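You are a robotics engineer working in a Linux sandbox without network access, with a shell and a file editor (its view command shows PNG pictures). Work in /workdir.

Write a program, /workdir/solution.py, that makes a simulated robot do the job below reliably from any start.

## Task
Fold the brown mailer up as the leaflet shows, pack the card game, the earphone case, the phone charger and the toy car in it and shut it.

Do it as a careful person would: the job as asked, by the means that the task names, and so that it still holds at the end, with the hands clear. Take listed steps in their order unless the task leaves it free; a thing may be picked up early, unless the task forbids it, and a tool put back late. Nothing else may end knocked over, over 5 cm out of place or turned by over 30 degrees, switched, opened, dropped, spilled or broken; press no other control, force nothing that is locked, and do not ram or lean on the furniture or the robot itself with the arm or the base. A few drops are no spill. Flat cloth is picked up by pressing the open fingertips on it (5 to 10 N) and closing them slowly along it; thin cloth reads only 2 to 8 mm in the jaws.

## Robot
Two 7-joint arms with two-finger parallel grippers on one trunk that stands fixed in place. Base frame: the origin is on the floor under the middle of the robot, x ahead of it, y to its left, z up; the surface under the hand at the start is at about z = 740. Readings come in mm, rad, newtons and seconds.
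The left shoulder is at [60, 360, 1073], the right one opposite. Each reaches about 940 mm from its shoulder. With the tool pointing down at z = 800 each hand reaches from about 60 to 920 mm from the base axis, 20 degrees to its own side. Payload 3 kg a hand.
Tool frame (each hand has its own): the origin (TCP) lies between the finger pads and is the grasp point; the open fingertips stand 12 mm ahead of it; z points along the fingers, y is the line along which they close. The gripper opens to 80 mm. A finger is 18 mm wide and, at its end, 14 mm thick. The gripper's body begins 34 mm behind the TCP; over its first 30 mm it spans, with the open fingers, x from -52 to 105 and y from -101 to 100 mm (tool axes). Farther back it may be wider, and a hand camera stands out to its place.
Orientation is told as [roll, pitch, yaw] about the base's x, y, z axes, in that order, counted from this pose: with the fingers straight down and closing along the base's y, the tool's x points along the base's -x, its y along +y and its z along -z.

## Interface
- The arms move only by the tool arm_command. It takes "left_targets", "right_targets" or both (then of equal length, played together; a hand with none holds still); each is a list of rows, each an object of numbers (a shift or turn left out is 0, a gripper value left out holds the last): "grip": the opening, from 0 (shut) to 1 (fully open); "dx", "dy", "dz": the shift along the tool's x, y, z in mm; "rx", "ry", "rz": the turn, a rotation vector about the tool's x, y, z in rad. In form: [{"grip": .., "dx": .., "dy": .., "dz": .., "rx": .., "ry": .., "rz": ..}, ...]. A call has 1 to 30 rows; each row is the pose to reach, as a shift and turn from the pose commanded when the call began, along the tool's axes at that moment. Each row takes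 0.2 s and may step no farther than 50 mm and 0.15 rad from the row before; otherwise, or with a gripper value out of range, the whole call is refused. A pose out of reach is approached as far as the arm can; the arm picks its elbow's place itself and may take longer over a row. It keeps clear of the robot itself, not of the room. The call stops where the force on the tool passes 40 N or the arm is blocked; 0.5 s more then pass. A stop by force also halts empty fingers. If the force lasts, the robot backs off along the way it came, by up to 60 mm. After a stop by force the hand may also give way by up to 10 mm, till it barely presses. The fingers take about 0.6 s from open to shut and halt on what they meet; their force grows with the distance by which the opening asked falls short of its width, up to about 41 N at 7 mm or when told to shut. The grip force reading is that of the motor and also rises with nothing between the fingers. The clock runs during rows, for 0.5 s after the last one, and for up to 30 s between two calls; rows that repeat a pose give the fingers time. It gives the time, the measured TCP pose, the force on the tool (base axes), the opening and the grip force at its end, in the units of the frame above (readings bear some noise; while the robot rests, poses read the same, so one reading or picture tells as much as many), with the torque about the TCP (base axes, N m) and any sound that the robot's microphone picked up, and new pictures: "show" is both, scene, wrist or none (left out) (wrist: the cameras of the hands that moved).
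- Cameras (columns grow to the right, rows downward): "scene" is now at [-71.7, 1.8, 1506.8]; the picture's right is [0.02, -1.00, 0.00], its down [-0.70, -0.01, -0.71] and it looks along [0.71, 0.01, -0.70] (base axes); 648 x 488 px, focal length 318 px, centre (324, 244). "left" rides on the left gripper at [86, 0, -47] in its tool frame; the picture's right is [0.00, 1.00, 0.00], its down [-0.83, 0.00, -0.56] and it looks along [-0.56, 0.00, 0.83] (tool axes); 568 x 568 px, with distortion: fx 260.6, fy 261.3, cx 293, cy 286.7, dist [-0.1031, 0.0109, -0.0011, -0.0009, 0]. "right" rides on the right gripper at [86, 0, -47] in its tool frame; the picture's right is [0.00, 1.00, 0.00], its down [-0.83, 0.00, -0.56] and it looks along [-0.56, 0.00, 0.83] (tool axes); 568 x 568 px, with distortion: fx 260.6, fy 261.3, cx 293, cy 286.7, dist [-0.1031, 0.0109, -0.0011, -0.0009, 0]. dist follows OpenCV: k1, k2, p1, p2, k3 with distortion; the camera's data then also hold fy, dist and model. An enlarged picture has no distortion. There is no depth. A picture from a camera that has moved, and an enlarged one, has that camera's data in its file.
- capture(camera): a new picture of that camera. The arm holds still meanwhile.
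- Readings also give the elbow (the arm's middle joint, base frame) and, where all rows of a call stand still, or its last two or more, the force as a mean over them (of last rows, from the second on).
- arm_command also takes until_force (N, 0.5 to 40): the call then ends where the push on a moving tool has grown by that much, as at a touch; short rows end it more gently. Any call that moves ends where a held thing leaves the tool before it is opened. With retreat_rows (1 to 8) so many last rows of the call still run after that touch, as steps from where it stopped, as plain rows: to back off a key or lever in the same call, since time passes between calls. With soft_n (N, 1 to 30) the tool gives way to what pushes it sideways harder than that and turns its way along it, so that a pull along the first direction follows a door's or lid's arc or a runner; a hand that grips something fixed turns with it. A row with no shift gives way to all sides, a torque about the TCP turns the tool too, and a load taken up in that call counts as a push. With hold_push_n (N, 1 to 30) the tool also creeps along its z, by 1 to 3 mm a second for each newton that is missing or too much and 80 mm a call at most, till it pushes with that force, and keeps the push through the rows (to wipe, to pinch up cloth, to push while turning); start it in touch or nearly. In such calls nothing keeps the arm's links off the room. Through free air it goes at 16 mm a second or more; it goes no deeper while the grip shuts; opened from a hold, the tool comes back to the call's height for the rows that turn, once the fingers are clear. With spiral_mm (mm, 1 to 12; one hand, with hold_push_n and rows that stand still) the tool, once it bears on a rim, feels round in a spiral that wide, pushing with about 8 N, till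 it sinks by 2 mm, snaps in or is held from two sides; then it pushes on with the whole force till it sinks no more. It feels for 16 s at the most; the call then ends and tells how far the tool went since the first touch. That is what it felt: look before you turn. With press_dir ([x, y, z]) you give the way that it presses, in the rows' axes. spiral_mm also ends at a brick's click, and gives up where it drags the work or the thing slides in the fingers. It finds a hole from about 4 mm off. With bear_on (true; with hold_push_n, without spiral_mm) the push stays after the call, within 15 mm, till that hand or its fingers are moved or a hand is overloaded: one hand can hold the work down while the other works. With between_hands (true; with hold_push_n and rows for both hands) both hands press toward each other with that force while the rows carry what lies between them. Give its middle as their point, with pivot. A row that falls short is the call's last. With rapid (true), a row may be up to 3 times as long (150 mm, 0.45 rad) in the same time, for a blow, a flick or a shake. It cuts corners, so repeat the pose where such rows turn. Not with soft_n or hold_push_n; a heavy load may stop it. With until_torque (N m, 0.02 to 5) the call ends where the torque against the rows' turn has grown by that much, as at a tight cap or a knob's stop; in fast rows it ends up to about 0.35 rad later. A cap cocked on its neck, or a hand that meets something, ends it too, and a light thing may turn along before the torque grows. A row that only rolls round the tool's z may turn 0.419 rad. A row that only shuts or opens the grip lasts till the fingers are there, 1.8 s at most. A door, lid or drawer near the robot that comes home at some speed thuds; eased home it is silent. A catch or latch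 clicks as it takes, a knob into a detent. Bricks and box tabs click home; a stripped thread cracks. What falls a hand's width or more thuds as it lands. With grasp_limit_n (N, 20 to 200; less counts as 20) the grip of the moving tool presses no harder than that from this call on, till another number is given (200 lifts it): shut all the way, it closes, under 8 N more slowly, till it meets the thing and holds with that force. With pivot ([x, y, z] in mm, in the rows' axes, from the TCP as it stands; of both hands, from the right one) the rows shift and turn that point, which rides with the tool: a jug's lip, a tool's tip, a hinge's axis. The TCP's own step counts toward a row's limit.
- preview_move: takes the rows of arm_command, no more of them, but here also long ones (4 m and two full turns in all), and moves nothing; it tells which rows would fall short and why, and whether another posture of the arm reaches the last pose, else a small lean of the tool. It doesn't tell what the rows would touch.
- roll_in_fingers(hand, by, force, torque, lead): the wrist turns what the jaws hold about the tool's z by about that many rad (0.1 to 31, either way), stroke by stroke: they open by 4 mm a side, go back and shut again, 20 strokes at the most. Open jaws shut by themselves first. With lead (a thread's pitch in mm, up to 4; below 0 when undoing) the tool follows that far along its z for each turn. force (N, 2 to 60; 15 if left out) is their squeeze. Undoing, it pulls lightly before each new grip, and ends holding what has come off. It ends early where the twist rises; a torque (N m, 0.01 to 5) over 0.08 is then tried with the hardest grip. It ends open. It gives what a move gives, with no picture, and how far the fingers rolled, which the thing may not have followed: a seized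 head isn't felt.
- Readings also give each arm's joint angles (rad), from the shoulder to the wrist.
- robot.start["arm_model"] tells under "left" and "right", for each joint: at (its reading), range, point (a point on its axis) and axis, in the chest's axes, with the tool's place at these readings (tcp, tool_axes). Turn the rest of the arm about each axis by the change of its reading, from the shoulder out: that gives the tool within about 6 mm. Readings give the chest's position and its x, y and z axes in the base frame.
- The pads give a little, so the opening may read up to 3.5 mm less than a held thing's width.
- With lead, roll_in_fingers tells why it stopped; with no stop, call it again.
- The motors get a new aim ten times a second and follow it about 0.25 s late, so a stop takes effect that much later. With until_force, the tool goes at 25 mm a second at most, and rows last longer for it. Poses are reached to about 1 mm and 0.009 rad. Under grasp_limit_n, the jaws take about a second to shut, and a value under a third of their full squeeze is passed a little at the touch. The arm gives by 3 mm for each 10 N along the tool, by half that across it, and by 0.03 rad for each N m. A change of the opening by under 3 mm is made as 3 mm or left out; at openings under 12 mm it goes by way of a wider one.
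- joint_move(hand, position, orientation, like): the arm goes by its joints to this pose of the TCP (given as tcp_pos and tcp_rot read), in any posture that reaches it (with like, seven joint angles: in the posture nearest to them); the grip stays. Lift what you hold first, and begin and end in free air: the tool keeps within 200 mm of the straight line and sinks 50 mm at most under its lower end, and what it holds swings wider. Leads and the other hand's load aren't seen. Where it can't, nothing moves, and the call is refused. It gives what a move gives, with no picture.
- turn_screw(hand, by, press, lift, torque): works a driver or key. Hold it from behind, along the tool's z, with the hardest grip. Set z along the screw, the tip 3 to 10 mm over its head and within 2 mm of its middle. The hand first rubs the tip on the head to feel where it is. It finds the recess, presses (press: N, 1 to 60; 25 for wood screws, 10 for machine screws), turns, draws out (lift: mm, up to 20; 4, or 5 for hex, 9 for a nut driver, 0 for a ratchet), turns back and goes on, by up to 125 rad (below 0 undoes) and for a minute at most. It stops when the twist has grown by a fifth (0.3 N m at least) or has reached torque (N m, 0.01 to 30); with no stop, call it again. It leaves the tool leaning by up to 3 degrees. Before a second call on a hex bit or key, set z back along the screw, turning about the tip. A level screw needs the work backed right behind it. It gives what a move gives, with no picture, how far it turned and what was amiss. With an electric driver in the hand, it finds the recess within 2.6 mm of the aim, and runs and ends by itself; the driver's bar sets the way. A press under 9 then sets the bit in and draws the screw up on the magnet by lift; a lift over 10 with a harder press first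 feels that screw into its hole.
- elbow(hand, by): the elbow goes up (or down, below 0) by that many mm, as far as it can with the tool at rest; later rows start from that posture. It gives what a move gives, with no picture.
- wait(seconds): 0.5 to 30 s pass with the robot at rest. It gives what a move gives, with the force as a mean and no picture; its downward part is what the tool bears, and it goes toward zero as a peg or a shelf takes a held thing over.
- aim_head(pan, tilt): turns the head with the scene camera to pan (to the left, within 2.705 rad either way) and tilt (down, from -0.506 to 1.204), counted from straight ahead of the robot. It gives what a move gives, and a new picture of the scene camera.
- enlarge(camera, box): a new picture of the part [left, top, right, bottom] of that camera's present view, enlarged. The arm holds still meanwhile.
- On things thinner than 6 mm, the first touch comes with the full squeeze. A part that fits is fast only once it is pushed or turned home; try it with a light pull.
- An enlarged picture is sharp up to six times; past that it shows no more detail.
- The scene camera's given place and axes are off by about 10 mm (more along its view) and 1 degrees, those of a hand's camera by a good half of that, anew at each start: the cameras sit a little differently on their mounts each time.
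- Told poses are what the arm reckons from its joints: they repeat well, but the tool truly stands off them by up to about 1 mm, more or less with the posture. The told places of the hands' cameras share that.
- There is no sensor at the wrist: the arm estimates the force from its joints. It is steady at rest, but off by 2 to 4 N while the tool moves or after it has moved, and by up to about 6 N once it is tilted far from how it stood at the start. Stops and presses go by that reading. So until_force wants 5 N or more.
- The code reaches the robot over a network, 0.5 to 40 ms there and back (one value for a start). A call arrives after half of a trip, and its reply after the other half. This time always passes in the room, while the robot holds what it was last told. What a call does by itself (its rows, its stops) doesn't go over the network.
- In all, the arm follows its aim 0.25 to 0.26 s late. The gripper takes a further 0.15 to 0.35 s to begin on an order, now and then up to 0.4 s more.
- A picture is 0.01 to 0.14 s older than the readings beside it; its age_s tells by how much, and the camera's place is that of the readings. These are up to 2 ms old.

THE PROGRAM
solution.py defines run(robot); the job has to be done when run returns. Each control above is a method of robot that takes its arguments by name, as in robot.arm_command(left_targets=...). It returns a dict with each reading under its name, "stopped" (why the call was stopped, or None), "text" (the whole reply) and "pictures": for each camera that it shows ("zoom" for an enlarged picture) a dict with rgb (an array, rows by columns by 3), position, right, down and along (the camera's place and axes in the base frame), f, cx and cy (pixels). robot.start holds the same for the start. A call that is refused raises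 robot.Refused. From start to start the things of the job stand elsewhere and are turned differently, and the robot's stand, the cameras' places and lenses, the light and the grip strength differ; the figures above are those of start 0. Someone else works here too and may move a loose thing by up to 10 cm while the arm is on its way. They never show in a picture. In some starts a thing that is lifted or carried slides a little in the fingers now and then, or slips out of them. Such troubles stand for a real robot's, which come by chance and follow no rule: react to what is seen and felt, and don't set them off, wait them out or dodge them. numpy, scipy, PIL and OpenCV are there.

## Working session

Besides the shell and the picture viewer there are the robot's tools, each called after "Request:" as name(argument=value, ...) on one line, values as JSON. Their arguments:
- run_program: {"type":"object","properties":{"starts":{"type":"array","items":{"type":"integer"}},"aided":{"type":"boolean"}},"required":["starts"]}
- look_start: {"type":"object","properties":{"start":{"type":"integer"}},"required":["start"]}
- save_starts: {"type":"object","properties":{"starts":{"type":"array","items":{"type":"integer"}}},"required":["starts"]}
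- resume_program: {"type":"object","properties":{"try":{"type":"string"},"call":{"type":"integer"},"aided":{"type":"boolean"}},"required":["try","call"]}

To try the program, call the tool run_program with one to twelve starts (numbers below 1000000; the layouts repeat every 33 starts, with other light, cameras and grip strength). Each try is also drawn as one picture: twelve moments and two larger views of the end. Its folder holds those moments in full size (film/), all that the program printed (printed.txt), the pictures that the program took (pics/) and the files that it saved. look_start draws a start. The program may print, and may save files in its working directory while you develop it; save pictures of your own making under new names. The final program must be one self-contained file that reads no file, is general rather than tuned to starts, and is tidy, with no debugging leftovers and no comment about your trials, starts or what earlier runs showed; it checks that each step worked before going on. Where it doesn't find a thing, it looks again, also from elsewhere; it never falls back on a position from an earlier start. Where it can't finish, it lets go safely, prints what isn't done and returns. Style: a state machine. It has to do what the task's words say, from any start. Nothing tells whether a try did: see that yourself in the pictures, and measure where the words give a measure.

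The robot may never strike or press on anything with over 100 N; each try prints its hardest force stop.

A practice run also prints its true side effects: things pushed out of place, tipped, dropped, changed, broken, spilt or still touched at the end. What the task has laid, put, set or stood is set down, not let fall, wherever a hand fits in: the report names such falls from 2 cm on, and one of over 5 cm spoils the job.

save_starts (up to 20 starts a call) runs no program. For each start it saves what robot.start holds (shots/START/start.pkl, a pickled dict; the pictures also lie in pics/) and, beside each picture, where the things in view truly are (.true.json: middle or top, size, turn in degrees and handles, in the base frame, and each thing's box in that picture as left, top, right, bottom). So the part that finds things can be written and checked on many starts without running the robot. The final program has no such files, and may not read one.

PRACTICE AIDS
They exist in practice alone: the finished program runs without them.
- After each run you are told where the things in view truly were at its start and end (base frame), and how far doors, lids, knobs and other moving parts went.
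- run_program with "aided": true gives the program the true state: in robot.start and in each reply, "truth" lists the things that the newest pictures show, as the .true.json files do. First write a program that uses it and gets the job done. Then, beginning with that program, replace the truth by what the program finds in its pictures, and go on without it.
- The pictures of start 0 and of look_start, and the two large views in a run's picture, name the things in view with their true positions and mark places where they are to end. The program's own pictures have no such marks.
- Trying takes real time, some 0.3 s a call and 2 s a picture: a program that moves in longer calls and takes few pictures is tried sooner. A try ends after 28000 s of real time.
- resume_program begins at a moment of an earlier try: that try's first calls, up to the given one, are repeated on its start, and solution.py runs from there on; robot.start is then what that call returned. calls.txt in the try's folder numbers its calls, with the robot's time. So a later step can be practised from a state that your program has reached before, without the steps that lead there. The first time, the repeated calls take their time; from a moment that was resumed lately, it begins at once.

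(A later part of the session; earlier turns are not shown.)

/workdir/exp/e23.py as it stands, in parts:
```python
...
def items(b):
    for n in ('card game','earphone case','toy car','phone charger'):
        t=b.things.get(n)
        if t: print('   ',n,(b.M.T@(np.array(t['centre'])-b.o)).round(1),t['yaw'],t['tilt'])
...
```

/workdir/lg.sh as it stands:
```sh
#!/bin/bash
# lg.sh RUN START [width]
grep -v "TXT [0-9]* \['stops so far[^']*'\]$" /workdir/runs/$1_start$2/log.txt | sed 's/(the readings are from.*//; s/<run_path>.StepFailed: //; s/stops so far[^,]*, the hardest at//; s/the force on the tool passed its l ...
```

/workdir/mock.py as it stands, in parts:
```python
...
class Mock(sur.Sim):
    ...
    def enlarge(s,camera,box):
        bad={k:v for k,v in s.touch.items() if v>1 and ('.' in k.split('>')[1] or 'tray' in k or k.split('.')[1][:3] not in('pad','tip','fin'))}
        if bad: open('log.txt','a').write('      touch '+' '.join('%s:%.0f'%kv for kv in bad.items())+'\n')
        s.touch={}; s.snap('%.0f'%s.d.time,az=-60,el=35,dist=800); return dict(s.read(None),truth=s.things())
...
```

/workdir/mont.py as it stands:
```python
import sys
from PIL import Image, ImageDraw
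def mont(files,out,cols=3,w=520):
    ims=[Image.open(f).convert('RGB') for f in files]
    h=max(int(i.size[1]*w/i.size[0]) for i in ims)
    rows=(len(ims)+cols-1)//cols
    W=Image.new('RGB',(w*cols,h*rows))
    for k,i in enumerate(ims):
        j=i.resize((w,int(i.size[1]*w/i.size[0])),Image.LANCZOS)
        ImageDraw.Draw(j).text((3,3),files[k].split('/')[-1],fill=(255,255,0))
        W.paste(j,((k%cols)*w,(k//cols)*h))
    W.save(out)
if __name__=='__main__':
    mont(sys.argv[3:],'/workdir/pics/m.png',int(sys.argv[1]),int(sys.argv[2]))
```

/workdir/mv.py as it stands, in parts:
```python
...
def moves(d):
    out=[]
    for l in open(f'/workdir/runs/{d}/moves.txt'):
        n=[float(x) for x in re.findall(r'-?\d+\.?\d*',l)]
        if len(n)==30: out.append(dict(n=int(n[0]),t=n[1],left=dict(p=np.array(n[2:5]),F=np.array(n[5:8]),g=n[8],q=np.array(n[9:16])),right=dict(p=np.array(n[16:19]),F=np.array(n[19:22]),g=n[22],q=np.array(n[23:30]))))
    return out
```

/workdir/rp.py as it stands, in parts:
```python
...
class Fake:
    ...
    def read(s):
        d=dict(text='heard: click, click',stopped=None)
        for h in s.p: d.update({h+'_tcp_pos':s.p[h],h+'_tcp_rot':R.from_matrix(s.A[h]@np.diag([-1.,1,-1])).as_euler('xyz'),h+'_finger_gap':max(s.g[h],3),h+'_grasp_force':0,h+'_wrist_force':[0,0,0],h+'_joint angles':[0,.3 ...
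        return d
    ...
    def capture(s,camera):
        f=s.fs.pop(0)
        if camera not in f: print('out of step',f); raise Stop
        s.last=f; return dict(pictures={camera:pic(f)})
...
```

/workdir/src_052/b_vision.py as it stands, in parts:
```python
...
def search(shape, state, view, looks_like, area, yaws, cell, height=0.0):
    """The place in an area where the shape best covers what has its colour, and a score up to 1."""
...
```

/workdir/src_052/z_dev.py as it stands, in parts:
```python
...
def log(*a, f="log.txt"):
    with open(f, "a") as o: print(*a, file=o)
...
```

Request:
run_program(starts=[114,116,107,135], aided=true)

```text
start 114: the program ran to its end; ended at 251 s after 126 calls; force stops 1, the hardest at 40 N; side effects: none; picture: runs/054_start114/film.png
truly, at the start (base frame, mm): brown mailer middle [569.0, 243.0, 741.0], turned -57.0 degrees; card game middle [640.0, -118.0, 753.0], turned -10.0 degrees; brown mailer inside top [572.0, 245.0, 743.0], turned -57.0 degrees; earphone case middle [561.0, -114.0, 755.0], turned 81.0 degrees; phone charger middle [549.0, -209.0, 755.0], turned 75.0 degrees; toy car middle [632.0, -220.0, 754.0], turned 91.0 degrees; lost property tray middle [596.0, -167.0, 748.0], turned -5.0 degrees; brown mailer back wall middle [641.0, 290.0, 741.0], turned to -0.0 degrees (shut 90.0, open 0.0); brown mailer left back ear middle [577.0, 385.0, 741.0], turned to 0.0 degrees (shut 90.0, open 0.0); brown mailer lid middle [711.0, 335.0, 741.0], turned to -0.0 degrees (shut 90.0, open 0.0); brown mailer left outer wall middle [502.0, 346.0, 741.0], turned to -0.0 degrees (shut 90.0, open 0.0); brown mailer left lid wing middle [656.0, 422.0, 741.0], turned to 0.0 degrees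 (shut 90.0, open 0.0); brown mailer left wall top middle [485.0, 373.0, 741.0], turned to 0.0 degrees (shut 90.0, open 0.0); brown mailer right back ear middle [702.0, 193.0, 741.0], turned to 0.0 degrees (shut 90.0, open 0.0); brown mailer left inner wall middle [467.0, 400.0, 741.0], turned to 0.0 degrees (shut 90.0, open 0.0); brown mailer front wall middle [497.0, 197.0, 741.0], turned to 0.0 degrees (shut 90.0, open 0.0)
truly, at the end (base frame, mm): brown mailer middle [545.0, 320.0, 741.0], turned -85.0 degrees; card game middle [640.0, -118.0, 753.0], turned -10.0 degrees; brown mailer inside top [549.0, 320.0, 743.0], turned -85.0 degrees; earphone case middle [561.0, -114.0, 755.0], turned 81.0 degrees; phone charger middle [549.0, -209.0, 755.0], turned 75.0 degrees; toy car middle [632.0, -220.0, 754.0], turned 91.0 degrees; brown mailer left lid wing middle [614.0, 429.0, 852.0], turned to 0.0 degrees (shut 90.0, open 0.0); brown mailer right lid wing middle [630.0, 223.0, 851.0], turned to -0.6 degrees (shut 90.0, open 0.0); brown mailer tuck flap middle [651.0, 328.0, 925.0], turned to -0.2 degrees (shut 90.0, open 0.0); brown mailer right wall top middle [552.0, 230.0, 800.0], turned to 80.5 degrees (shut 90.0, open 0.0); brown mailer left wall top middle [538.0, 410.0, 800.0], turned to 87.1 degrees (shut 90.0, open 0.0); brown mailer lid middle [622.0, 326.0, 851.0], turned to -20.5 degrees (shut 90.0, open 0.0); brown mailer right outer wall middle [552.0, 227.0, 771.0], turned to 89.6 degrees (shut 90.0, open 0.0); brown mailer left outer wall middle [537.0, 413.0, 771.0], turned to 89.5 degrees (shut 90.0, open 0.0); brown mailer right inner wall middle [552.0, 234.0, 772.0], turned to 98.7 degrees (shut 90.0, open 0.0); brown mailer left inner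 wall middle [538.0, 406.0, 771.0], turned to 92.2 degrees (shut 90.0, open 0.0)
truly, parts that move: brown mailer back wall turns from 90 (shut) to 0 (open) degrees: -0 at the start, -0 to 153.8 on the way, 89 at the end; brown mailer left back ear turns from 90 (shut) to 0 (open) degrees: 0 at the start, -50.2 to 170.7 on the way, 89.5 at the end; brown mailer lid turns from 90 (shut) to 0 (open) degrees: -0 at the start, -20.8 to 3.2 on the way, -20.5 at the end; brown mailer left outer wall turns from 90 (shut) to 0 (open) degrees: -0 at the start, -1 to 90.4 on the way, 89.5 at the end; brown mailer left lid wing turns from 90 (shut) to 0 (open) degrees: 0 at the start, 0 to 0.4 on the way, 0 at the end; brown mailer left wall top turns from 90 (shut) to 0 (open) degrees: 0 at the start, 0 to 87.1 on the way, 87.1 at the end; brown mailer right back ear turns from 90 (shut) to 0 (open) degrees: 0 at the start, -50.2 to 172 on the way, 89.5 at the end; brown mailer left inner wall turns from 90 (shut) to 0 (open) degrees: 0 at the start, 0 to 109.9 on the way, 92.2 at the end
halted

start 116: the program ran to its end; ended at 251 s after 124 calls; force stops 1, the hardest at 40 N; side effects: none; picture: runs/054_start116/film.png
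truly, at the start (base frame, mm): brown mailer middle [599.0, 222.0, 741.0], turned -44.0 degrees; card game middle [701.0, -237.0, 753.0], turned -176.0 degrees; brown mailer inside top [601.0, 225.0, 743.0], turned -44.0 degrees; earphone case middle [780.0, -222.0, 755.0], turned -85.0 degrees; phone charger middle [767.0, -126.0, 755.0], turned -91.0 degrees; toy car middle [684.0, -136.0, 754.0], turned -75.0 degrees; brown mailer front wall middle [540.0, 161.0, 741.0], turned to 0.0 degrees (shut 90.0, open 0.0); brown mailer left front ear middle [457.0, 241.0, 741.0], turned to -0.0 degrees (shut 90.0, open 0.0); brown mailer left outer wall middle [510.0, 307.0, 741.0], turned to -0.0 degrees (shut 90.0, open 0.0); lost property tray middle [732.0, -179.0, 748.0], turned -171.0 degrees; brown mailer left wall top middle [486.0, 329.0, 741.0], turned to 0.0 degrees (shut 90.0, open 0.0); brown mailer right front ear middle [624.0, 82.0, 741.0], turned to -0.0 degrees (shut 90.0, open 0.0); brown mailer left inner wall middle [463.0, 351.0, 741.0], turned to 0.0 degrees (shut 90.0, open 0.0); brown mailer back wall middle [658.0, 285.0, 741.0], turned to -0.0 degrees (shut 90.0, open 0.0); brown mailer right outer wall middle [687.0, 138.0, 741.0], turned to -0.0 degrees (shut 90.0, open 0.0); brown mailer left back ear middle [573.0, 363.0, 741.0], turned to 0.0 degrees (shut 90.0, open 0.0)
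truly, at the end (base frame, mm): brown mailer middle [563.0, 228.0, 741.0], turned -85.0 degrees; card game middle [701.0, -237.0, 753.0], turned -176.0 degrees; brown mailer inside top [567.0, 229.0, 743.0], turned -85.0 degrees; earphone case middle [780.0, -222.0, 755.0], turned -85.0 degrees; phone charger middle [767.0, -126.0, 755.0], turned -91.0 degrees; toy car middle [684.0, -136.0, 754.0], turned -75.0 degrees; brown mailer left lid wing middle [630.0, 338.0, 852.0], turned to 1.0 degrees (shut 90.0, open 0.0); brown mailer right lid wing middle [649.0, 132.0, 852.0], turned to -0.1 degrees (shut 90.0, open 0.0); brown mailer tuck flap middle [667.0, 238.0, 926.0], turned to 0.1 degrees (shut 90.0, open 0.0); brown mailer right wall top middle [571.0, 139.0, 800.0], turned to 86.6 degrees (shut 90.0, open 0.0); brown mailer left wall top middle [555.0, 318.0, 800.0], turned to 82.9 degrees (shut 90.0, open 0.0); brown mailer lid middle [639.0, 235.0, 851.0], turned to -19.9 degrees (shut 90.0, open 0.0); brown mailer right outer wall middle [571.0, 135.0, 771.0], turned to 89.5 degrees (shut 90.0, open 0.0); brown mailer right inner wall middle [570.0, 142.0, 771.0], turned to 92.7 degrees (shut 90.0, open 0.0); brown mailer right front ear middle [539.0, 136.0, 769.0], turned to 89.5 degrees (shut 90.0, open 0.0); brown mailer left outer wall middle [554.0, 322.0, 771.0], turned to 89.6 degrees (shut 90.0, open 0.0)
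truly, parts that move: brown mailer front wall turns from 90 (shut) to 0 (open) degrees: 0 at the start, 0 to 142.1 on the way, 90 at the end; brown mailer left front ear turns from 90 (shut) to 0 (open) degrees: -0 at the start, -16.1 to 172 on the way, 89.5 at the end; brown mailer left outer wall turns from 90 (shut) to 0 (open) degrees: -0 at the start, -1.1 to 90 on the way, 89.6 at the end; brown mailer left wall top turns from 90 (shut) to 0 (open) degrees: 0 at the start, 0 to 87.3 on the way, 82.9 at the end; brown mailer right front ear turns from 90 (shut) to 0 (open) degrees: -0 at the start, -16.1 to 172 on the way, 89.5 at the end; brown mailer left inner wall turns from 90 (shut) to 0 (open) degrees: 0 at the start, 0 to 110.7 on the way, 96.4 at the end; brown mailer back wall turns from 90 (shut) to 0 (open) degrees: -0 at the start, -0 to 151.3 on the way, 89.1 at the end; brown mailer right outer wall turns from 90 (shut) to 0 (open) degrees: -0 at the start, -0 to 90.3 on the way, 89.5 at the end
halted

start 107: the program ran to its end; ended at 237 s after 122 calls; force stops 1, the hardest at 40 N; side effects: none; picture: runs/054_start107/film.png
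truly, at the start (base frame, mm): brown mailer middle [651.0, 183.0, 741.0], turned 38.0 degrees; card game middle [668.0, -205.0, 753.0], turned -136.0 degrees; brown mailer inside top [648.0, 186.0, 743.0], turned 38.0 degrees; earphone case middle [719.0, -143.0, 755.0], turned -45.0 degrees; phone charger middle [649.0, -77.0, 755.0], turned -51.0 degrees; toy car middle [591.0, -137.0, 754.0], turned -35.0 degrees; lost property tray middle [655.0, -140.0, 748.0], turned -131.0 degrees; brown mailer left back ear middle [508.0, 180.0, 741.0], turned to 0.0 degrees (shut 90.0, open 0.0); brown mailer left lid wing middle [465.0, 255.0, 741.0], turned to 0.0 degrees (shut 90.0, open 0.0); brown mailer back wall middle [598.0, 251.0, 741.0], turned to -0.0 degrees (shut 90.0, open 0.0); brown mailer lid middle [547.0, 318.0, 741.0], turned to -0.0 degrees (shut 90.0, open 0.0); brown mailer left outer wall middle [553.0, 108.0, 741.0], turned to -0.0 degrees (shut 90.0, open 0.0); brown mailer left wall top middle [528.0, 89.0, 741.0], turned to 0.0 degrees (shut 90.0, open 0.0); brown mailer left inner wall middle [503.0, 69.0, 741.0], turned to 0.0 degrees (shut 90.0, open 0.0); brown mailer tuck flap middle [498.0, 381.0, 741.0], turned to -0.0 degrees (shut 90.0, open 0.0); brown mailer right lid wing middle [629.0, 381.0, 741.0], turned to 0.0 degrees (shut 90.0, open 0.0)
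truly, at the end (base frame, mm): brown mailer middle [549.0, 309.0, 741.0], turned -91.0 degrees; card game middle [668.0, -205.0, 753.0], turned -136.0 degrees; brown mailer inside top [553.0, 309.0, 743.0], turned -91.0 degrees; earphone case middle [719.0, -143.0, 755.0], turned -45.0 degrees; phone charger middle [649.0, -77.0, 755.0], turned -51.0 degrees; toy car middle [591.0, -137.0, 754.0], turned -35.0 degrees; brown mailer left lid wing middle [625.0, 412.0, 852.0], turned to 0.9 degrees (shut 90.0, open 0.0); brown mailer right lid wing middle [624.0, 205.0, 852.0], turned to -0.5 degrees (shut 90.0, open 0.0); brown mailer tuck flap middle [651.0, 308.0, 927.0], turned to -1.1 degrees (shut 90.0, open 0.0); brown mailer left wall top middle [550.0, 399.0, 800.0], turned to 83.8 degrees (shut 90.0, open 0.0); brown mailer right wall top middle [548.0, 219.0, 800.0], turned to 80.1 degrees (shut 90.0, open 0.0); brown mailer lid middle [624.0, 308.0, 851.0], turned to -18.9 degrees (shut 90.0, open 0.0); brown mailer left outer wall middle [550.0, 403.0, 771.0], turned to 89.5 degrees (shut 90.0, open 0.0); brown mailer left inner wall middle [550.0, 395.0, 772.0], turned to 95.4 degrees (shut 90.0, open 0.0); brown mailer right outer wall middle [548.0, 216.0, 771.0], turned to 89.6 degrees (shut 90.0, open 0.0); brown mailer right inner wall middle [548.0, 223.0, 772.0], turned to 99.1 degrees (shut 90.0, open 0.0)
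truly, parts that move: brown mailer left back ear turns from 90 (shut) to 0 (open) degrees: 0 at the start, -34.9 to 171.5 on the way, 89.5 at the end; brown mailer left lid wing turns from 90 (shut) to 0 (open) degrees: 0 at the start, 0 to 0.9 on the way, 0.9 at the end; brown mailer back wall turns from 90 (shut) to 0 (open) degrees: -0 at the start, -0 to 149.9 on the way, 89.5 at the end; brown mailer lid turns from 90 (shut) to 0 (open) degrees: -0 at the start, -19.2 to 3.2 on the way, -18.9 at the end; brown mailer left outer wall turns from 90 (shut) to 0 (open) degrees: -0 at the start, -1.7 to 90.3 on the way, 89.5 at the end; brown mailer left wall top turns from 90 (shut) to 0 (open) degrees: 0 at the start, 0 to 84.7 on the way, 83.8 at the end; brown mailer left inner wall turns from 90 (shut) to 0 (open) degrees: 0 at the start, 0 to 106.8 on the way, 95.4 at the end; brown mailer tuck flap turns from 90 (shut) to 0 (open) degrees: -0 at the start, -1.2 to -0 on the way, -1.1 at the end
halted

start 135: the program ran to its end; ended at 243 s after 123 calls; force stops 0; side effects: none; picture: runs/054_start135/film.png
truly, at the start (base frame, mm): brown mailer middle [608.0, 56.0, 741.0], turned 3.0 degrees; card game middle [704.0, -373.0, 753.0], turned -151.0 degrees; brown mailer inside top [608.0, 60.0, 743.0], turned 3.0 degrees; earphone case middle [769.0, -326.0, 755.0], turned -60.0 degrees; phone charger middle [717.0, -245.0, 755.0], turned -66.0 degrees; toy car middle [646.0, -289.0, 754.0], turned -50.0 degrees; brown mailer right back ear middle [718.0, 147.0, 741.0], turned to 0.0 degrees (shut 90.0, open 0.0); brown mailer back wall middle [603.0, 142.0, 741.0], turned to -0.0 degrees (shut 90.0, open 0.0); brown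 mailer right outer wall middle [730.0, 63.0, 741.0], turned to -0.0 degrees (shut 90.0, open 0.0); brown mailer right wall top middle [763.0, 65.0, 741.0], turned to 0.0 degrees (shut 90.0, open 0.0); brown mailer right lid wing middle [701.0, 232.0, 741.0], turned to 0.0 degrees (shut 90.0, open 0.0); brown mailer lid middle [598.0, 225.0, 741.0], turned to -0.0 degrees (shut 90.0, open 0.0); brown mailer right inner wall middle [794.0, 67.0, 741.0], turned to 0.0 degrees (shut 90.0, open 0.0); brown mailer right front ear middle [728.0, -21.0, 741.0], turned to -0.0 degrees (shut 90.0, open 0.0); brown mailer front wall middle [613.0, -29.0, 741.0], turned to 0.0 degrees (shut 90.0, open 0.0); brown mailer left back ear middle [488.0, 133.0, 741.0], turned to 0.0 degrees (shut 90.0, open 0.0)
truly, at the end (base frame, mm): brown mailer middle [563.0, 139.0, 741.0], turned -85.0 degrees; card game middle [704.0, -373.0, 753.0], turned -151.0 degrees; brown mailer inside top [567.0, 139.0, 743.0], turned -85.0 degrees; earphone case middle [769.0, -326.0, 755.0], turned -60.0 degrees; phone charger middle [717.0, -245.0, 755.0], turned -66.0 degrees; toy car middle [646.0, -289.0, 754.0], turned -50.0 degrees; brown mailer left lid wing middle [629.0, 248.0, 852.0], turned to 1.2 degrees (shut 90.0, open 0.0); brown mailer right lid wing middle [647.0, 43.0, 852.0], turned to -0.2 degrees (shut 90.0, open 0.0); brown mailer tuck flap middle [664.0, 148.0, 927.0], turned to 0.1 degrees (shut 90.0, open 0.0); brown mailer right wall top middle [571.0, 49.0, 800.0], turned to 82.7 degrees (shut 90.0, open 0.0); brown mailer left wall top middle [555.0, 229.0, 800.0], turned to 82.4 degrees (shut 90.0, open 0.0); brown mailer lid middle [638.0, 145.0, 851.0], turned to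 -18.5 degrees (shut 90.0, open 0.0); brown mailer right outer wall middle [571.0, 46.0, 771.0], turned to 89.6 degrees (shut 90.0, open 0.0); brown mailer right inner wall middle [570.0, 53.0, 772.0], turned to 96.6 degrees (shut 90.0, open 0.0); brown mailer left outer wall middle [555.0, 232.0, 771.0], turned to 89.6 degrees (shut 90.0, open 0.0); brown mailer left inner wall middle [556.0, 225.0, 772.0], turned to 96.8 degrees (shut 90.0, open 0.0)
truly, parts that move: brown mailer right back ear turns from 90 (shut) to 0 (open) degrees: 0 at the start, -33.9 to 172 on the way, 89.5 at the end; brown mailer back wall turns from 90 (shut) to 0 (open) degrees: -0 at the start, -0 to 149.6 on the way, 88.2 at the end; brown mailer right outer wall turns from 90 (shut) to 0 (open) degrees: -0 at the start, -0 to 89.9 on the way, 89.6 at the end; brown mailer right wall top turns from 90 (shut) to 0 (open) degrees: 0 at the start, 0 to 86.6 on the way, 82.7 at the end; brown mailer right lid wing turns from 90 (shut) to 0 (open) degrees: 0 at the start, -0.2 to 4.8 on the way, -0.2 at the end; brown mailer lid turns from 90 (shut) to 0 (open) degrees: -0 at the start, -19 to 3.3 on the way, -18.5 at the end; brown mailer right inner wall turns from 90 (shut) to 0 (open) degrees: 0 at the start, 0 to 107.7 on the way, 96.6 at the end; brown mailer right front ear turns from 90 (shut) to 0 (open) degrees: -0 at the start, -16.9 to 172 on the way, 89.5 at the end
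halted
```

```bash
cd /workdir && for s in 114 116 107 135; do echo == $s; bash lg.sh 054 $s 190 | sed -n '/^FRONT/,/^RIGHT_SIDE/p'; done; cat mv.py | head -20; ls exp
```

```text
== 114
FRONT  #32 t38
ALIGN  #32 t38 edge [433.   0.] tray [ 596.9 -168.7  175.5]
      TXT 34 ['stopped in row 7 (left hand):  at 40 N']
    look #43 t61 ok 0.58 cpu0.3 front=81 x=466 y=153 | ERR 0.3 -0.1 0.1 
BACK  #43 t61
ALIGN  #43 t61 edge [433.   0.] tray [ 596.9 -168.7  175.5]
    look #56 t100 ok 0.63 cpu0.4 front=81 lid=-18 Rbaea=-24 x=474 y=142 | ERR 0.6 -1.4 0.2 front=4 Lbaea=-24 Lfrea=-5
LEFT_SIDE  #56 t100
    station [565. 190. -95.] tray [ 596.9 -168.7  175.5]
    look #67 t121 ok 0.94 cpu0.1 front=81 Lbaea=-24 lid=-18 Rbaea=-24 x=566 y=192 yaw=-95 | ERR 1.0 -0.6 0.1 
    leave_ear #77 t148 g30/3 back=88 lid=-18 Rbaea=-24 x=569 y=192 yaw=-95
      TXT 81 ['heard: click, click']
    latch_side #82 t164 g30/3 back=88 lid=-18 Rbaea=-24 x=569 y=191 yaw=-95
    look #91 t176 ok 0.94 cpu0.1 back=88 lid=-18 Rbaea=-22 x=568 y=192 yaw=-95 | ERR 1.2 -1.2 0.2 Linwa=6 Lto=-5
RIGHT_SIDE  #91 t176
== 116
FRONT  #32 t39
ALIGN  #32 t39 edge [434.   -0.5] tray [ 732.8 -179.2    9.8]
      TXT 34 ['stopped in row 6 (left hand):  at 40 N']
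    look #43 t63 ok 0.59 cpu0.3 front=83 Lfrea=-4 Rfrea=-4 x=469 y=151 | ERR 0.4 0.9 -0.1 Lfrea=-4
BACK  #43 t63
ALIGN  #43 t63 edge [434.   -0.5] tray [ 732.8 -179.2    9.8]
    look #56 t102 ok 0.62 cpu0.4 back=87 front=83 Lfrea=-4 lid=-18 Rbaea=-19 Rfrea=-4 x=477 y=138 yaw=3 | ERR 0.3 0.7 0.1 front=5 Lbaea=-24
LEFT_SIDE  #56 t102
    station [564.2 100.  -95. ] tray [ 732.8 -179.2    9.8]
    look #67 t123 ok 0.92 cpu0.1 back=87 front=83 Lbaea=-19 Lfrea=-4 lid=-18 Rbaea=-19 Rfrea=-4 x=565 y=101 yaw=-95 | ERR -0.1 1.0 0.3 
    leave_ear #77 t150 g30/3 back=87 lid=-18 Rbaea=-19 Rfrea=-4 x=565 y=101 yaw=-94
      TXT 81 ['heard: click, click']
    latch_side #82 t168 g30/3 back=88 lid=-18 Rbaea=-19 Rfrea=-4 x=564 y=100 yaw=-95
    look #91 t180 ok 0.90 cpu0.1 back=88 lid=-18 Rbaea=-16 Rfrea=-4 x=564 y=100 yaw=-95 | ERR 0.2 0.3 0.4 
RIGHT_SIDE  #91 t180
== 107
FRONT  #32 t37
ALIGN  #32 t37 edge [479.   -0.2] tray [ 654.9 -140.7   48.5]
      TXT 34 ['stopped in row 7 (left hand):  at 40 N']
    look #43 t60 ok 0.61 cpu0.3 front=82 x=516 y=151 yaw=3 | ERR 1.1 0.6 -0.3 Lfrea=-5
BACK  #43 t60
ALIGN  #43 t60 edge [479.   -0.2] tray [ 654.9 -140.7   48.5]
    look #56 t98 ok 0.61 cpu0.4 back=86 front=82 Lbaea=-16 lid=-17 Rbaea=-16 x=524 y=136 yaw=6 | ERR 1.1 0.1 -0.5 Lbaea=-5 Lfrea=-5
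LEFT_SIDE  #56 t98
    station [ 560.4  190.  -100. ] tray [ 654.9 -140.7   48.5]
    look #67 t118 ok 0.84 cpu0.1 back=86 front=82 Lbaea=-16 lid=-17 Rbaea=-16 x=561 y=190 yaw=-100 | ERR 0.6 -0.1 -0.0 
    leave_ear #77 t144 g30/3 back=86 lid=-17 Rbaea=-16 x=562 y=190 yaw=-100
      TXT 81 ['heard: click, click']
    latch_side #82 t162 g30/3 back=88 lid=-17 Rbaea=-16 x=562 y=189 yaw=-100
    look #91 t173 ok 0.85 cpu0.1 back=88 lid=-17 Rbaea=-13 x=562 y=190 yaw=-100 | ERR 0.5 -0.4 -0.1 
RIGHT_SIDE  #91 t173
== 135
FRONT  #32 t37
ALIGN  #32 t37 edge [431.   0.] tray [ 707.2 -307.6   34.5]
    look #42 t59 ok 0.56 cpu1.5 front=83 Lfrea=-5 Rfrea=-5 x=466 y=150 | ERR 0.3 0.6 -0.2 Lfrea=-8
BACK  #42 t59
ALIGN  #42 t59 edge [431.   0.] tray [ 707.2 -307.6   34.5]
    look #55 t98 ok 0.60 cpu0.4 back=86 front=83 Lfrea=-5 lid=-17 Rbaea=-16 Rfrea=-5 x=474 y=138 yaw=4 | ERR 0.3 0.1 0.2 Lbaea=-24 Lfrea=-4
LEFT_SIDE  #55 t98
    station [573. 100. -95.] tray [ 707.2 -307.6   34.5]
    look #66 t119 ok 0.95 cpu0.1 back=86 front=83 Lbaea=-16 Lfrea=-5 lid=-17 Rbaea=-16 Rfrea=-5 x=574 y=101 yaw=-95 | ERR 0.6 -0.0 0.2 
    leave_ear #76 t145 g30/3 back=86 lid=-17 Rbaea=-16 Rfrea=-5 x=575 y=100 yaw=-95
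      TXT 80 ['heard: click, click']
    latch_side #81 t163 g30/3 back=88 lid=-17 Rbaea=-16 Rfrea=-5 x=575 y=100 yaw=-95
    look #90 t175 ok 0.92 cpu0.1 back=88 lid=-17 Rbaea=-13 Rfrea=-5 x=575 y=100 yaw=-95 | ERR 0.4 0.7 0.3 
RIGHT_SIDE  #90 t175
import re,numpy as np
def moves(d):
    out=[]
    for l in open(f'/workdir/runs/{d}/moves.txt'):
        n=[float(x) for x in re.findall(r'-?\d+\.?\d*',l)]
        if len(n)==30: out.append(dict(n=int(n[0]),t=n[1],left=dict(p=np.array(n[2:5]),F=np.array(n[5:8]),g=n[8],q=np.array(n[9:16])),right=dict(p=np.array(n[16:19]),F=np.array(n[19:22]),g=n[22],q=np.array(n[23:30]))))
    return out
e1.py
e10.py
e11.py
e12.py
e13.py
e14.py
e15.py
e16.py
e17.py
e18.py
e19.py
e2.py
e20.py
e21.py
e22.py
e23.py
e24.py
e25.py
e3.py
e4.py
e5.py
e6.py
e7.py
e8.py
e9.py
jam.py
nudge.py
s1.py
```

```bash
cd /workdir && cat > bf.py <<'E'
import glob,re,sys,numpy as np
from mv import moves
for d in sorted(sum((glob.glob(f'runs/{r}_start*') for r in sys.argv[1:]),[])):
    try: L=open(d+'/log.txt').read()
    except: continue
    M=moves(d[5:]); f=int(re.search(r'FRONT +#(\d+)',L).group(1)); b=int(re.search(r'BACK +#(\d+)',L).group(1))
    mf=[m for m in M if m['n']>f][:3]; mb=[m for m in M if m['n']>b][:7]
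    print(d[5:].replace('start',''),'F:',*['%.1f/%.0f'%(m['left']['p'][2]-740,np.linalg.norm(m['left']['F'])) for m in mf],'| B hold:',*['%.1f/%.0f'%(m['right']['p'][2]-740,np.linalg.norm(m['right']['F'])) for m in mb[:4]],mb[3]['right']['F'],'push:',*['%.0f'%np.linalg.norm(m['left']['F']) for m in mb[1:]],mb[3]['left']['F'], re.findall(r'TXT (\d+) \[.stopped in row (\d+) \((\w)',L)[:2])
E
python bf.py 049 054; grep -n "CAMERA_EDGE\|FAR_EDGE =" src/[a-c]*.py; sed -n 1,100p src/c_arms.py | grep -v '^$' | head -100
```

```text
049_33 F: 17.4/18 17.3/17 17.3/17 | B hold: 17.7/17 17.7/18 17.7/17 17.9/16 [-0. -4. 15.] push: 5 9 18 4 23 13 [-7. 15.  8.] [('206', '1', 'r')]
049_37 F: 17.9/24 17.9/23 17.7/23 | B hold: 17.5/21 17.5/21 17.5/21 17.7/17 [ 1. -4. 17.] push: 6 2 22 9 25 12 [-10.  12.  16.] [('200', '12', 'l')]
049_39 F: 17.9/21 18.0/20 18.0/20 | B hold: 17.1/19 17.1/20 17.1/19 17.5/17 [ 2. -5. 16.] push: 1 5 14 6 21 14 [-7. 10.  6.] [('211', '10', 'r')]
049_44 F: 17.9/24 17.9/24 17.6/24 | B hold: 17.9/21 17.9/20 17.9/20 18.0/20 [ 1. -8. 18.] push: 3 3 19 6 23 15 [-10.  10.  13.] [('217', '11', 'l')]
049_45 F: 17.3/22 17.5/24 17.5/22 | B hold: 17.3/19 17.3/19 17.3/19 17.8/18 [ 3. -7. 16.] push: 2 7 18 7 23 14 [-5. 12. 13.] [('210', '11', 'r')]
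049_46 F: 17.8/19 18.1/19 18.1/19 | B hold: 17.0/21 17.0/19 17.0/16 17.2/20 [ 1. -6. 19.] push: 5 8 18 6 21 14 [-4. 15. 10.] []
049_47 F: 17.5/21 17.5/20 17.7/20 | B hold: 17.6/20 17.5/20 17.6/19 17.7/17 [ 2. -7. 15.] push: 5 9 20 9 22 13 [-5. 15. 13.] [('210', '12', 'r')]
049_48 F: 17.5/20 18.6/5 17.5/27 | B hold: 262.5/2 235.0/1 55.6/2 58.7/1 [-1. -0. -0.] push: 2 2 2 2 2 3 [-0. -2.  1.] [('36', '7', 'l'), ('214', '10', 'l')]
049_50 F: 17.6/22 17.6/23 17.6/22 | B hold: 17.8/17 17.8/20 17.8/18 18.1/18 [ 2. -7. 16.] push: 4 5 18 8 22 12 [-8. 13. 10.] [('202', '10', 'l'), ('203', '3', 'r')]
049_51 F: 17.4/20 17.4/19 17.3/20 | B hold: 16.5/19 16.5/20 16.5/17 16.9/17 [ 3. -1. 17.] push: 2 2 19 5 23 15 [-9. 11. 12.] [('219', '12', 'r')]
049_52 F: 17.6/20 17.4/19 17.4/19 | B hold: 17.5/21 17.5/20 17.5/19 17.9/20 [ 1. -5. 19.] push: 2 2 16 6 21 13 [-6. 11. 10.] [('210', '19', 'r'), ('242', '11', 'r')]
049_7 F: 17.4/18 17.5/17 17.5/17 | B hold: 18.1/17 18.1/17 18.1/18 18.1/16 [-1. -6. 15.] push: 5 6 16 4 18 12 [-6. 12.  8.] [('242', '12', 'r')]
054_107 F: 17.7/21 19.2/2 17.7/25 | B hold: 17.7/18 17.7/18 17.7/17 17.7/15 [ 0. -3. 15.] push: 4 6 20 7 25 14 [-7. 16. 10.] [('34', '7', 'l')]
054_114 F: 17.3/24 18.7/6 17.2/25 | B hold: 16.7/20 16.7/18 16.7/19 16.7/17 [-0. -5. 16.] push: 2 6 22 11 27 13 [-7. 15. 14.] [('34', '7', 'l')]
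054_116 F: 17.1/18 18.1/2 17.1/18 | B hold: 17.8/24 17.8/23 17.8/23 18.1/22 [ 1. -7. 21.] push: 3 7 19 6 21 12 [-9. 14.  9.] [('34', '6', 'l')]
054_135 F: 17.8/31 17.8/30 17.8/31 | B hold: 17.3/18 17.3/18 17.3/18 17.5/17 [ 1. -5. 16.] push: 3 5 19 7 23 15 [-7. 12. 13.] []
src/c_arms.py:6:TIP, CAMERA_EDGE, FAR_EDGE = (0, 0, 12), (9, 0, 12), (-9, 0, 12)
# ---------------------------------------------------------------- poses
Pose = namedtuple("Pose", "position axes gap")
POINTING_DOWN = np.diag([-1.0, 1.0, -1.0])
TIP, CAMERA_EDGE, FAR_EDGE = (0, 0, 12), (9, 0, 12), (-9, 0, 12)
def tool(yaw=0.0, lean_x=0.0, lean_y=0.0):
    """Tool axes. At yaw 0 the camera is toward -x and the jaws close along y; the hand leans toward +x and +y."""
    return turn(-lean_y, lean_x) @ turn(z=yaw) @ POINTING_DOWN
def pose(at, axes, gap=None, point=TIP):
    """The pose that brings a point of the tool to a place."""
    return Pose(vec(*at) - axes @ vec(*point), axes, gap)
def sided(side, at, yaw, out=0.0, back=0.0, gap=None, point=TIP):
    """A pose as given for the right side, mirrored for the left."""
    axes = tool(90 + side * (yaw - 90), side * out, back)
    return pose(vec(*at) * (side, 1, 1), axes, gap, vec(*point) * (1, side, 1))
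def shifted(p, x=0.0, y=0.0, z=0.0):
    return p._replace(position=p.position + (x, y, z))
def drawn_back(p, distance):
    return shifted(p, *-distance * p.axes[:, 2])
def swung(p, centre, x=0.0, y=0.0, z=0.0):
    rotation = turn(x, y, z)
    return Pose(rotation @ (p.position - centre) + centre, rotation @ p.axes, p.gap)
def opened(p, gap):
    return p._replace(gap=gap)
def from_frame(p, place):
    """A pose in a thing's frame as one in the base frame."""
    return shifted(swung(p, np.zeros(3), z=place[2]), place[0], place[1], TABLE_Z)
def to_frame(p, place):
    return swung(shifted(p, -place[0], -place[1], -TABLE_Z), np.zeros(3), z=-place[2])
def rotation_between(a, b):
    return Rotation.from_matrix(a.axes.T @ b.axes).as_rotvec()
# ---------------------------------------------------------------- the arms
class Arms:
    """Moves the hands along poses that are given in the frame at self.place."""
    ROW_TURN, CALL_ROWS, CALL_TURN = 0.13, 30, 2.9
    def __init__(self, robot):
        self.robot, self.reading = robot, robot.start
        self.place = vec(0, 0, 0)
        self.aim = {side: self.measured(side) for side in HAND}
        self.clicks = 0
    def measured(self, side):
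        axes = Rotation.from_euler("xyz", self.reading[f"{HAND[side]}_tcp_rot"]).as_matrix() @ POINTING_DOWN
        return Pose(vec(*self.reading[f"{HAND[side]}_tcp_pos"]), axes, None)
    def here(self, side, gap=None):
        return opened(to_frame(self.aim[side], self.place), gap)
    def follow(self, poses, route, step):
        """Takes the frame along a route of places, with hands that ride in it, as far as they get."""
        ways = {side: [to_frame(from_frame(p, place), self.place) for place in route] for side, p in poses.items()}
        self.place = route[-max(self.move(ways, step, may_stop=True), 1)]
    def gap(self, side):
        return self.reading[f"{HAND[side]}_finger_gap"]
    def holds(self, side):
        return self.reading[f"{HAND[side]}_grasp_force"] > 12
    def wait(self, seconds):
        self.reading = self.robot.wait(seconds=seconds)
    def is_twisted(self, side):
        _, shoulder, upper_arm, _, forearm, *_ = self.reading[f"{HAND[side]}_joint angles"]
        return shoulder < -0.3 or not -0.35 < upper_arm < 1.3 or abs(forearm) > 1
    def untwist(self, side, target):
        """Goes to a pose in the base frame by the joints, so that the elbow is up and the wrist is not flipped."""
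        x, y = target.position[:2] - SHOULDER[side][:2]
        bearing = float(side * np.arctan2(y, x))
        self.reading = self.robot.joint_move(
            hand=HAND[side], position=target.position.tolist(), like=[bearing - 0.3, 0.3, 0.3, 2.1, 0, 1, bearing - 1.6],
            orientation=Rotation.from_matrix(target.axes @ POINTING_DOWN).as_euler("xyz").tolist())
        self.aim[side] = self.measured(side)
```

```bash
cd /workdir && cat > exp/peek.py <<'E'
import numpy as np
def run(robot):
    s=robot.start
    print([l[:330] for l in s["text"].split("\n") if l and not l.startswith(("left_j","right_j","left_e","right_e","chest","head","left_to","right_to","left_g","right_g"))])
    r=robot.capture(camera="scene"); p=r["pictures"]["scene"]; T={}
    mid=(np.array(s["left_tcp_pos"])+s["right_tcp_pos"])/2; mid[2]=790
    d=mid-p["position"]; u=p["cx"]+p["f"]*d@p["right"]/(d@p["along"]); v=p["cy"]+p["f"]*d@p["down"]/(d@p["along"])
    for r in (robot.enlarge(camera="scene",box=[int(u-70),int(v-52),int(u+70),int(v+52)]),robot.capture(camera="left"),robot.capture(camera="right")):
        for t in r.get("truth",[]): T[t["name"]]=t
    print({k[13:]:round(t["now"]) for k,t in T.items() if "now" in t}, [(t["centre"],t["yaw"],t.get("tilt")) for k,t in T.items() if k=="brown mailer"])
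E
cp exp/peek.py solution.py
```

```text
(no output)
```

Request:
resume_program(try="053_start107", call=41, aided=true)

```text
start 107: the program ran to its end; ended at 72 s after 4 calls; force stops 1, the hardest at 40 N; side effects: parcel is still touched; parcel front is still touched; parcel lid is still touched; picture: runs/055_start107/film.png
truly, at the start (base frame, mm): brown mailer middle [651.0, 183.0, 741.0], turned 38.0 degrees; card game middle [668.0, -205.0, 753.0], turned -136.0 degrees; brown mailer inside top [648.0, 186.0, 743.0], turned 38.0 degrees; earphone case middle [719.0, -143.0, 755.0], turned -45.0 degrees; phone charger middle [649.0, -77.0, 755.0], turned -51.0 degrees; toy car middle [591.0, -137.0, 754.0], turned -35.0 degrees; lost property tray middle [655.0, -140.0, 748.0], turned -131.0 degrees; brown mailer left back ear middle [508.0, 180.0, 741.0], turned to 0.0 degrees (shut 90.0, open 0.0); brown mailer left lid wing middle [465.0, 255.0, 741.0], turned to 0.0 degrees (shut 90.0, open 0.0); brown mailer back wall middle [598.0, 251.0, 741.0], turned to -0.0 degrees (shut 90.0, open 0.0); brown mailer lid middle [547.0, 318.0, 741.0], turned to -0.0 degrees (shut 90.0, open 0.0); brown mailer left outer wall middle [553.0, 108.0, 741.0], turned to -0.0 degrees (shut 90.0, open 0.0); brown mailer left wall top middle [528.0, 89.0, 741.0], turned to 0.0 degrees (shut 90.0, open 0.0); brown mailer left inner wall middle [503.0, 69.0, 741.0], turned to 0.0 degrees (shut 90.0, open 0.0); brown mailer tuck flap middle [498.0, 381.0, 741.0], turned to -0.0 degrees (shut 90.0, open 0.0); brown mailer right lid wing middle [629.0, 381.0, 741.0], turned to 0.0 degrees (shut 90.0, open 0.0)
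truly, at the end (base frame, mm): brown mailer middle [521.0, 110.0, 742.0], turned 9.0 degrees; card game middle [668.0, -205.0, 753.0], turned -136.0 degrees; earphone case middle [719.0, -143.0, 755.0], turned -45.0 degrees; phone charger middle [649.0, -77.0, 755.0], turned -51.0 degrees; toy car middle [591.0, -137.0, 754.0], turned -35.0 degrees; brown mailer back wall middle [512.0, 171.0, 770.0], turned to 79.5 degrees (shut 90.0, open 0.0); brown mailer lid middle [510.0, 185.0, 853.0], turned to 1.5 degrees (shut 90.0, open 0.0); brown mailer right outer wall middle [642.0, 128.0, 742.0], turned to 0.0 degrees (shut 90.0, open 0.0); brown mailer right back ear middle [625.0, 188.0, 769.0], turned to 0.1 degrees (shut 90.0, open 0.0); brown mailer front wall middle [530.0, 50.0, 770.0], turned to 82.3 degrees (shut 90.0, open 0.0); brown mailer left back ear middle [398.0, 154.0, 769.0], turned to 0.0 degrees (shut 90.0, open 0.0); brown mailer right wall top middle [674.0, 133.0, 742.0], turned to 0.0 degrees (shut 90.0, open 0.0); brown mailer left lid wing middle [408.0, 169.0, 854.0], turned to 0.3 degrees (shut 90.0, open 0.0); brown mailer right lid wing middle [612.0, 200.0, 854.0], turned to 0.1 degrees (shut 90.0, open 0.0); brown mailer right inner wall middle [706.0, 138.0, 742.0], turned to 0.0 degrees (shut 90.0, open 0.0); brown mailer tuck flap middle [508.0, 198.0, 932.0], turned to -1.1 degrees (shut 90.0, open 0.0)
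truly, parts that move: brown mailer left back ear turns from 90 (shut) to 0 (open) degrees: 0 at the start, 0 to 0 on the way, 0 at the end; brown mailer left lid wing turns from 90 (shut) to 0 (open) degrees: 0 at the start, 0 to 0.3 on the way, 0.3 at the end; brown mailer back wall turns from 90 (shut) to 0 (open) degrees: -0 at the start, -0 to 80 on the way, 79.5 at the end; brown mailer lid turns from 90 (shut) to 0 (open) degrees: -0 at the start, -0 to 3.4 on the way, 1.5 at the end; brown mailer left outer wall turns from 90 (shut) to 0 (open) degrees: -0 at the start, -0.1 to -0 on the way, -0.1 at the end; brown mailer left wall top turns from 90 (shut) to 0 (open) degrees: 0 at the start, 0 to 0 on the way, -0 at the end; brown mailer left inner wall turns from 90 (shut) to 0 (open) degrees: 0 at the start, 0 to 0 on the way, -0 at the end; brown mailer tuck flap turns from 90 (shut) to 0 (open) degrees: -0 at the start, -1.1 to -0 on the way, -1.1 at the end
['time: 71.6', 'left_tcp_pos: [492.8, 198.1, 786.3]', 'left_tcp_rot: [0.0, -0.677, -1.516]', 'left_wrist_force: [-1.3, 0.9, -1.5]', 'left_finger_gap: 0.0', 'right_tcp_pos: [565.2, 137.6, 758.2]', 'right_tcp_rot: [0.0, -0.48, 1.632]', 'right_wrist_force: [-2.1, 2.4, 2.6]', 'right_finger_gap: 49.9', "left joints allow a turn about the tool's z of: [1.047, -4.712]", "right joints allow a turn about the tool's z of: [3.84, -3.142]", 'stops so far: 1, the hardest at 40 N', 'stopped in row 9 (right hand): the force on the tool passed its limit at 40 N (the readings are from after the stop); the commanded pose is now the measured one']
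{'back wall': 80, 'lid': 2, 'right outer wall': 0, 'right back ear': 0, 'front wall': 82, 'left back ear': 0, 'right front ear': -1, 'right wall top': 0, 'left lid wing': 0, 'right lid wing': 0, 'right inner wall': 0, 'tuck flap': -1} [([521.0, 110.0, 742.0], 9.0, 0)]
```

```bash
cd /workdir && ls runs/055_start107/film runs/055_start107/pics runs/053_start107/film runs/052_start135/film runs/052_start76/film | tr '\n' ' '; python mont.py 3 520 runs/055_start107/pics/*zoom.png $(ls runs/055_start107/pics/*left.png | tail -1) $(ls runs/055_start107/pics/*right.png | tail -1)
```

```text
runs/052_start135/film: 00_0s.png 01_14s.png 02_41s.png 03_72s.png 04_100s.png 05_127s.png 06_168s.png 07_213s.png 08_272s.png 09_364s.png 10_451s.png 11_533s.png  runs/052_start76/film: 00_0s.png 01_13s.png 02_36s.png 03_70s.png 04_104s.png 05_137s.png 06_169s.png 07_221s.png 08_279s.png 09_346s.png 10_433s.png 11_541s.png  runs/053_start107/film: 00_0s.png 01_14s.png 02_44s.png 03_68s.png 04_97s.png 05_128s.png 06_160s.png 07_205s.png 08_264s.png 09_330s.png 10_410s.png 11_500s.png  runs/055_start107/film: 00_0s.png 01_6s.png 02_14s.png 03_23s.png 04_30s.png 05_36s.png 06_51s.png 07_57s.png 08_62s.png 09_68s.png 10_72s.png 11_72s.png  runs/055_start107/pics: 053_scene.json 053_scene.png 054_zoom.json 054_zoom.png 055_left.json 055_left.png 056_right.json 056_right.png 
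```

View /workdir/pics/m.png

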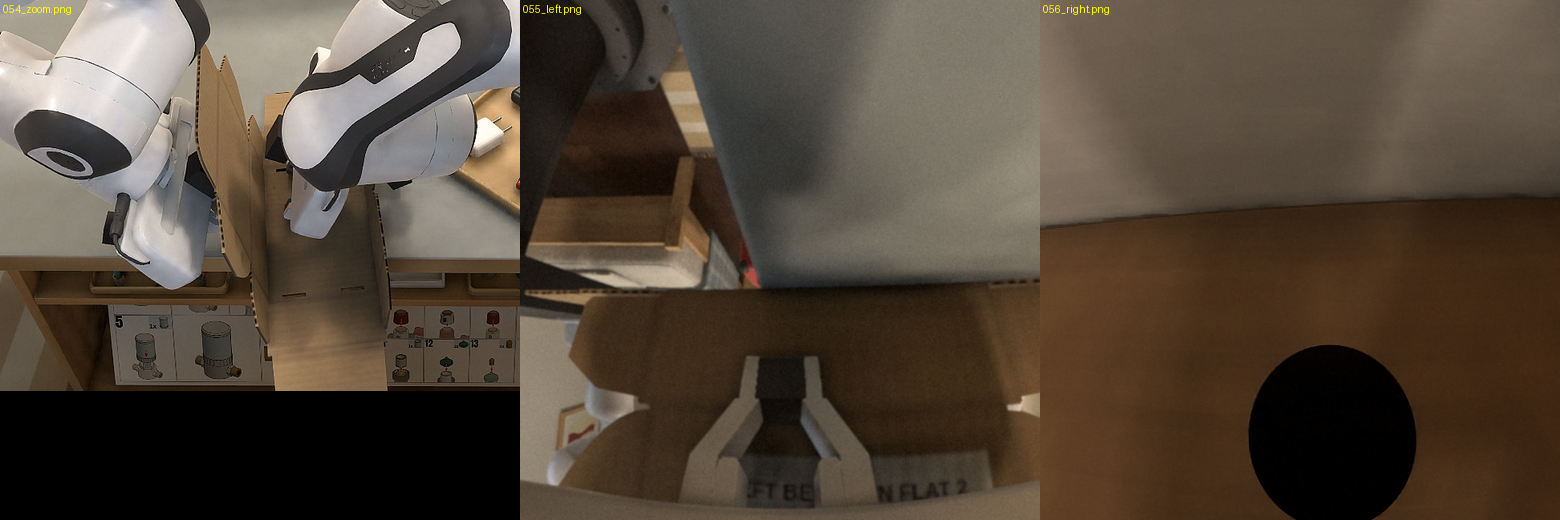

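Request:
resume_program(try="053_start114", call=68, aided=true)

```text
start 114: the program ran to its end; ended at 145 s after 4 calls; force stops 0; side effects: parcel front is still touched; picture: runs/056_start114/film.png
truly, at the start (base frame, mm): brown mailer middle [569.0, 243.0, 741.0], turned -57.0 degrees; card game middle [640.0, -118.0, 753.0], turned -10.0 degrees; brown mailer inside top [572.0, 245.0, 743.0], turned -57.0 degrees; earphone case middle [561.0, -114.0, 755.0], turned 81.0 degrees; phone charger middle [549.0, -209.0, 755.0], turned 75.0 degrees; toy car middle [632.0, -220.0, 754.0], turned 91.0 degrees; lost property tray middle [596.0, -167.0, 748.0], turned -5.0 degrees; brown mailer back wall middle [641.0, 290.0, 741.0], turned to -0.0 degrees (shut 90.0, open 0.0); brown mailer left back ear middle [577.0, 385.0, 741.0], turned to 0.0 degrees (shut 90.0, open 0.0); brown mailer lid middle [711.0, 335.0, 741.0], turned to -0.0 degrees (shut 90.0, open 0.0); brown mailer left outer wall middle [502.0, 346.0, 741.0], turned to -0.0 degrees (shut 90.0, open 0.0); brown mailer left lid wing middle [656.0, 422.0, 741.0], turned to 0.0 degrees (shut 90.0, open 0.0); brown mailer left wall top middle [485.0, 373.0, 741.0], turned to 0.0 degrees (shut 90.0, open 0.0); brown mailer right back ear middle [702.0, 193.0, 741.0], turned to 0.0 degrees (shut 90.0, open 0.0); brown mailer left inner wall middle [467.0, 400.0, 741.0], turned to 0.0 degrees (shut 90.0, open 0.0); brown mailer front wall middle [497.0, 197.0, 741.0], turned to 0.0 degrees (shut 90.0, open 0.0)
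truly, at the end (base frame, mm): brown mailer middle [567.0, 193.0, 742.0], turned -95.0 degrees; brown mailer inside top [571.0, 193.0, 743.0], turned -95.0 degrees; earphone case middle [561.0, -114.0, 755.0], turned 81.0 degrees; phone charger middle [549.0, -209.0, 755.0], turned 75.0 degrees; toy car middle [632.0, -220.0, 754.0], turned 91.0 degrees; brown mailer right front ear middle [501.0, 83.0, 769.0], turned to -0.7 degrees (shut 90.0, open 0.0); brown mailer left lid wing middle [660.0, 289.0, 851.0], turned to 0.9 degrees (shut 90.0, open 0.0); brown mailer front wall middle [511.0, 198.0, 770.0], turned to 90.1 degrees (shut 90.0, open 0.0); brown mailer left back ear middle [611.0, 283.0, 773.0], turned to 82.3 degrees (shut 90.0, open 0.0); brown mailer right outer wall middle [557.0, 71.0, 742.0], turned to 0.4 degrees (shut 90.0, open 0.0); brown mailer left front ear middle [543.0, 286.0, 769.0], turned to 88.5 degrees (shut 90.0, open 0.0); brown mailer right wall top middle [555.0, 39.0, 742.0], turned to -0.0 degrees (shut 90.0, open 0.0); brown mailer lid middle [651.0, 186.0, 850.0], turned to -11.7 degrees (shut 90.0, open 0.0); brown mailer left outer wall middle [577.0, 315.0, 742.0], turned to 0.1 degrees (shut 90.0, open 0.0); brown mailer right back ear middle [619.0, 74.0, 769.0], turned to -0.9 degrees (shut 90.0, open 0.0); brown mailer back wall middle [628.0, 188.0, 770.0], turned to 81.3 degrees (shut 90.0, open 0.0)
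truly, parts that move: brown mailer back wall turns from 90 (shut) to 0 (open) degrees: -0 at the start, -0 to 143.1 on the way, 81.3 at the end; brown mailer left back ear turns from 90 (shut) to 0 (open) degrees: 0 at the start, -14.7 to 161.5 on the way, 82.3 at the end; brown mailer lid turns from 90 (shut) to 0 (open) degrees: -0 at the start, -12.2 to 3.3 on the way, -11.7 at the end; brown mailer left outer wall turns from 90 (shut) to 0 (open) degrees: -0 at the start, -0.8 to 0.1 on the way, 0.1 at the end; brown mailer left lid wing turns from 90 (shut) to 0 (open) degrees: 0 at the start, 0 to 2.7 on the way, 0.9 at the end; brown mailer left wall top turns from 90 (shut) to 0 (open) degrees: 0 at the start, 0 to 0 on the way, 0 at the end; brown mailer right back ear turns from 90 (shut) to 0 (open) degrees: 0 at the start, -14.7 to 0.1 on the way, -0.9 at the end; brown mailer left inner wall turns from 90 (shut) to 0 (open) degrees: 0 at the start, 0 to 0 on the way, 0 at the end
['time: 144.7', 'left_tcp_pos: [592.7, 281.1, 851.5]', 'left_tcp_rot: [0.002, -0.434, -0.08]', 'left_wrist_force: [-0.4, 0.6, 0.1]', 'left_finger_gap: 30.0', 'right_tcp_pos: [504.2, 122.5, 793.8]', 'right_tcp_rot: [0.003, -0.543, 1.489]', 'right_wrist_force: [-1.9, 1.5, 2.4]', 'right_finger_gap: 2.8', "left joints allow a turn about the tool's z of: [4.887, -3.142]"]
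{'right front ear': -1, 'left lid wing': 1, 'front wall': 90, 'left back ear': 82, 'right outer wall': 0, 'left front ear': 88, 'right wall top': 0, 'lid': -12, 'left outer wall': 0, 'right back ear': -1, 'back wall': 81} [([567.0, 193.0, 742.0], -95.0, 0)]
```

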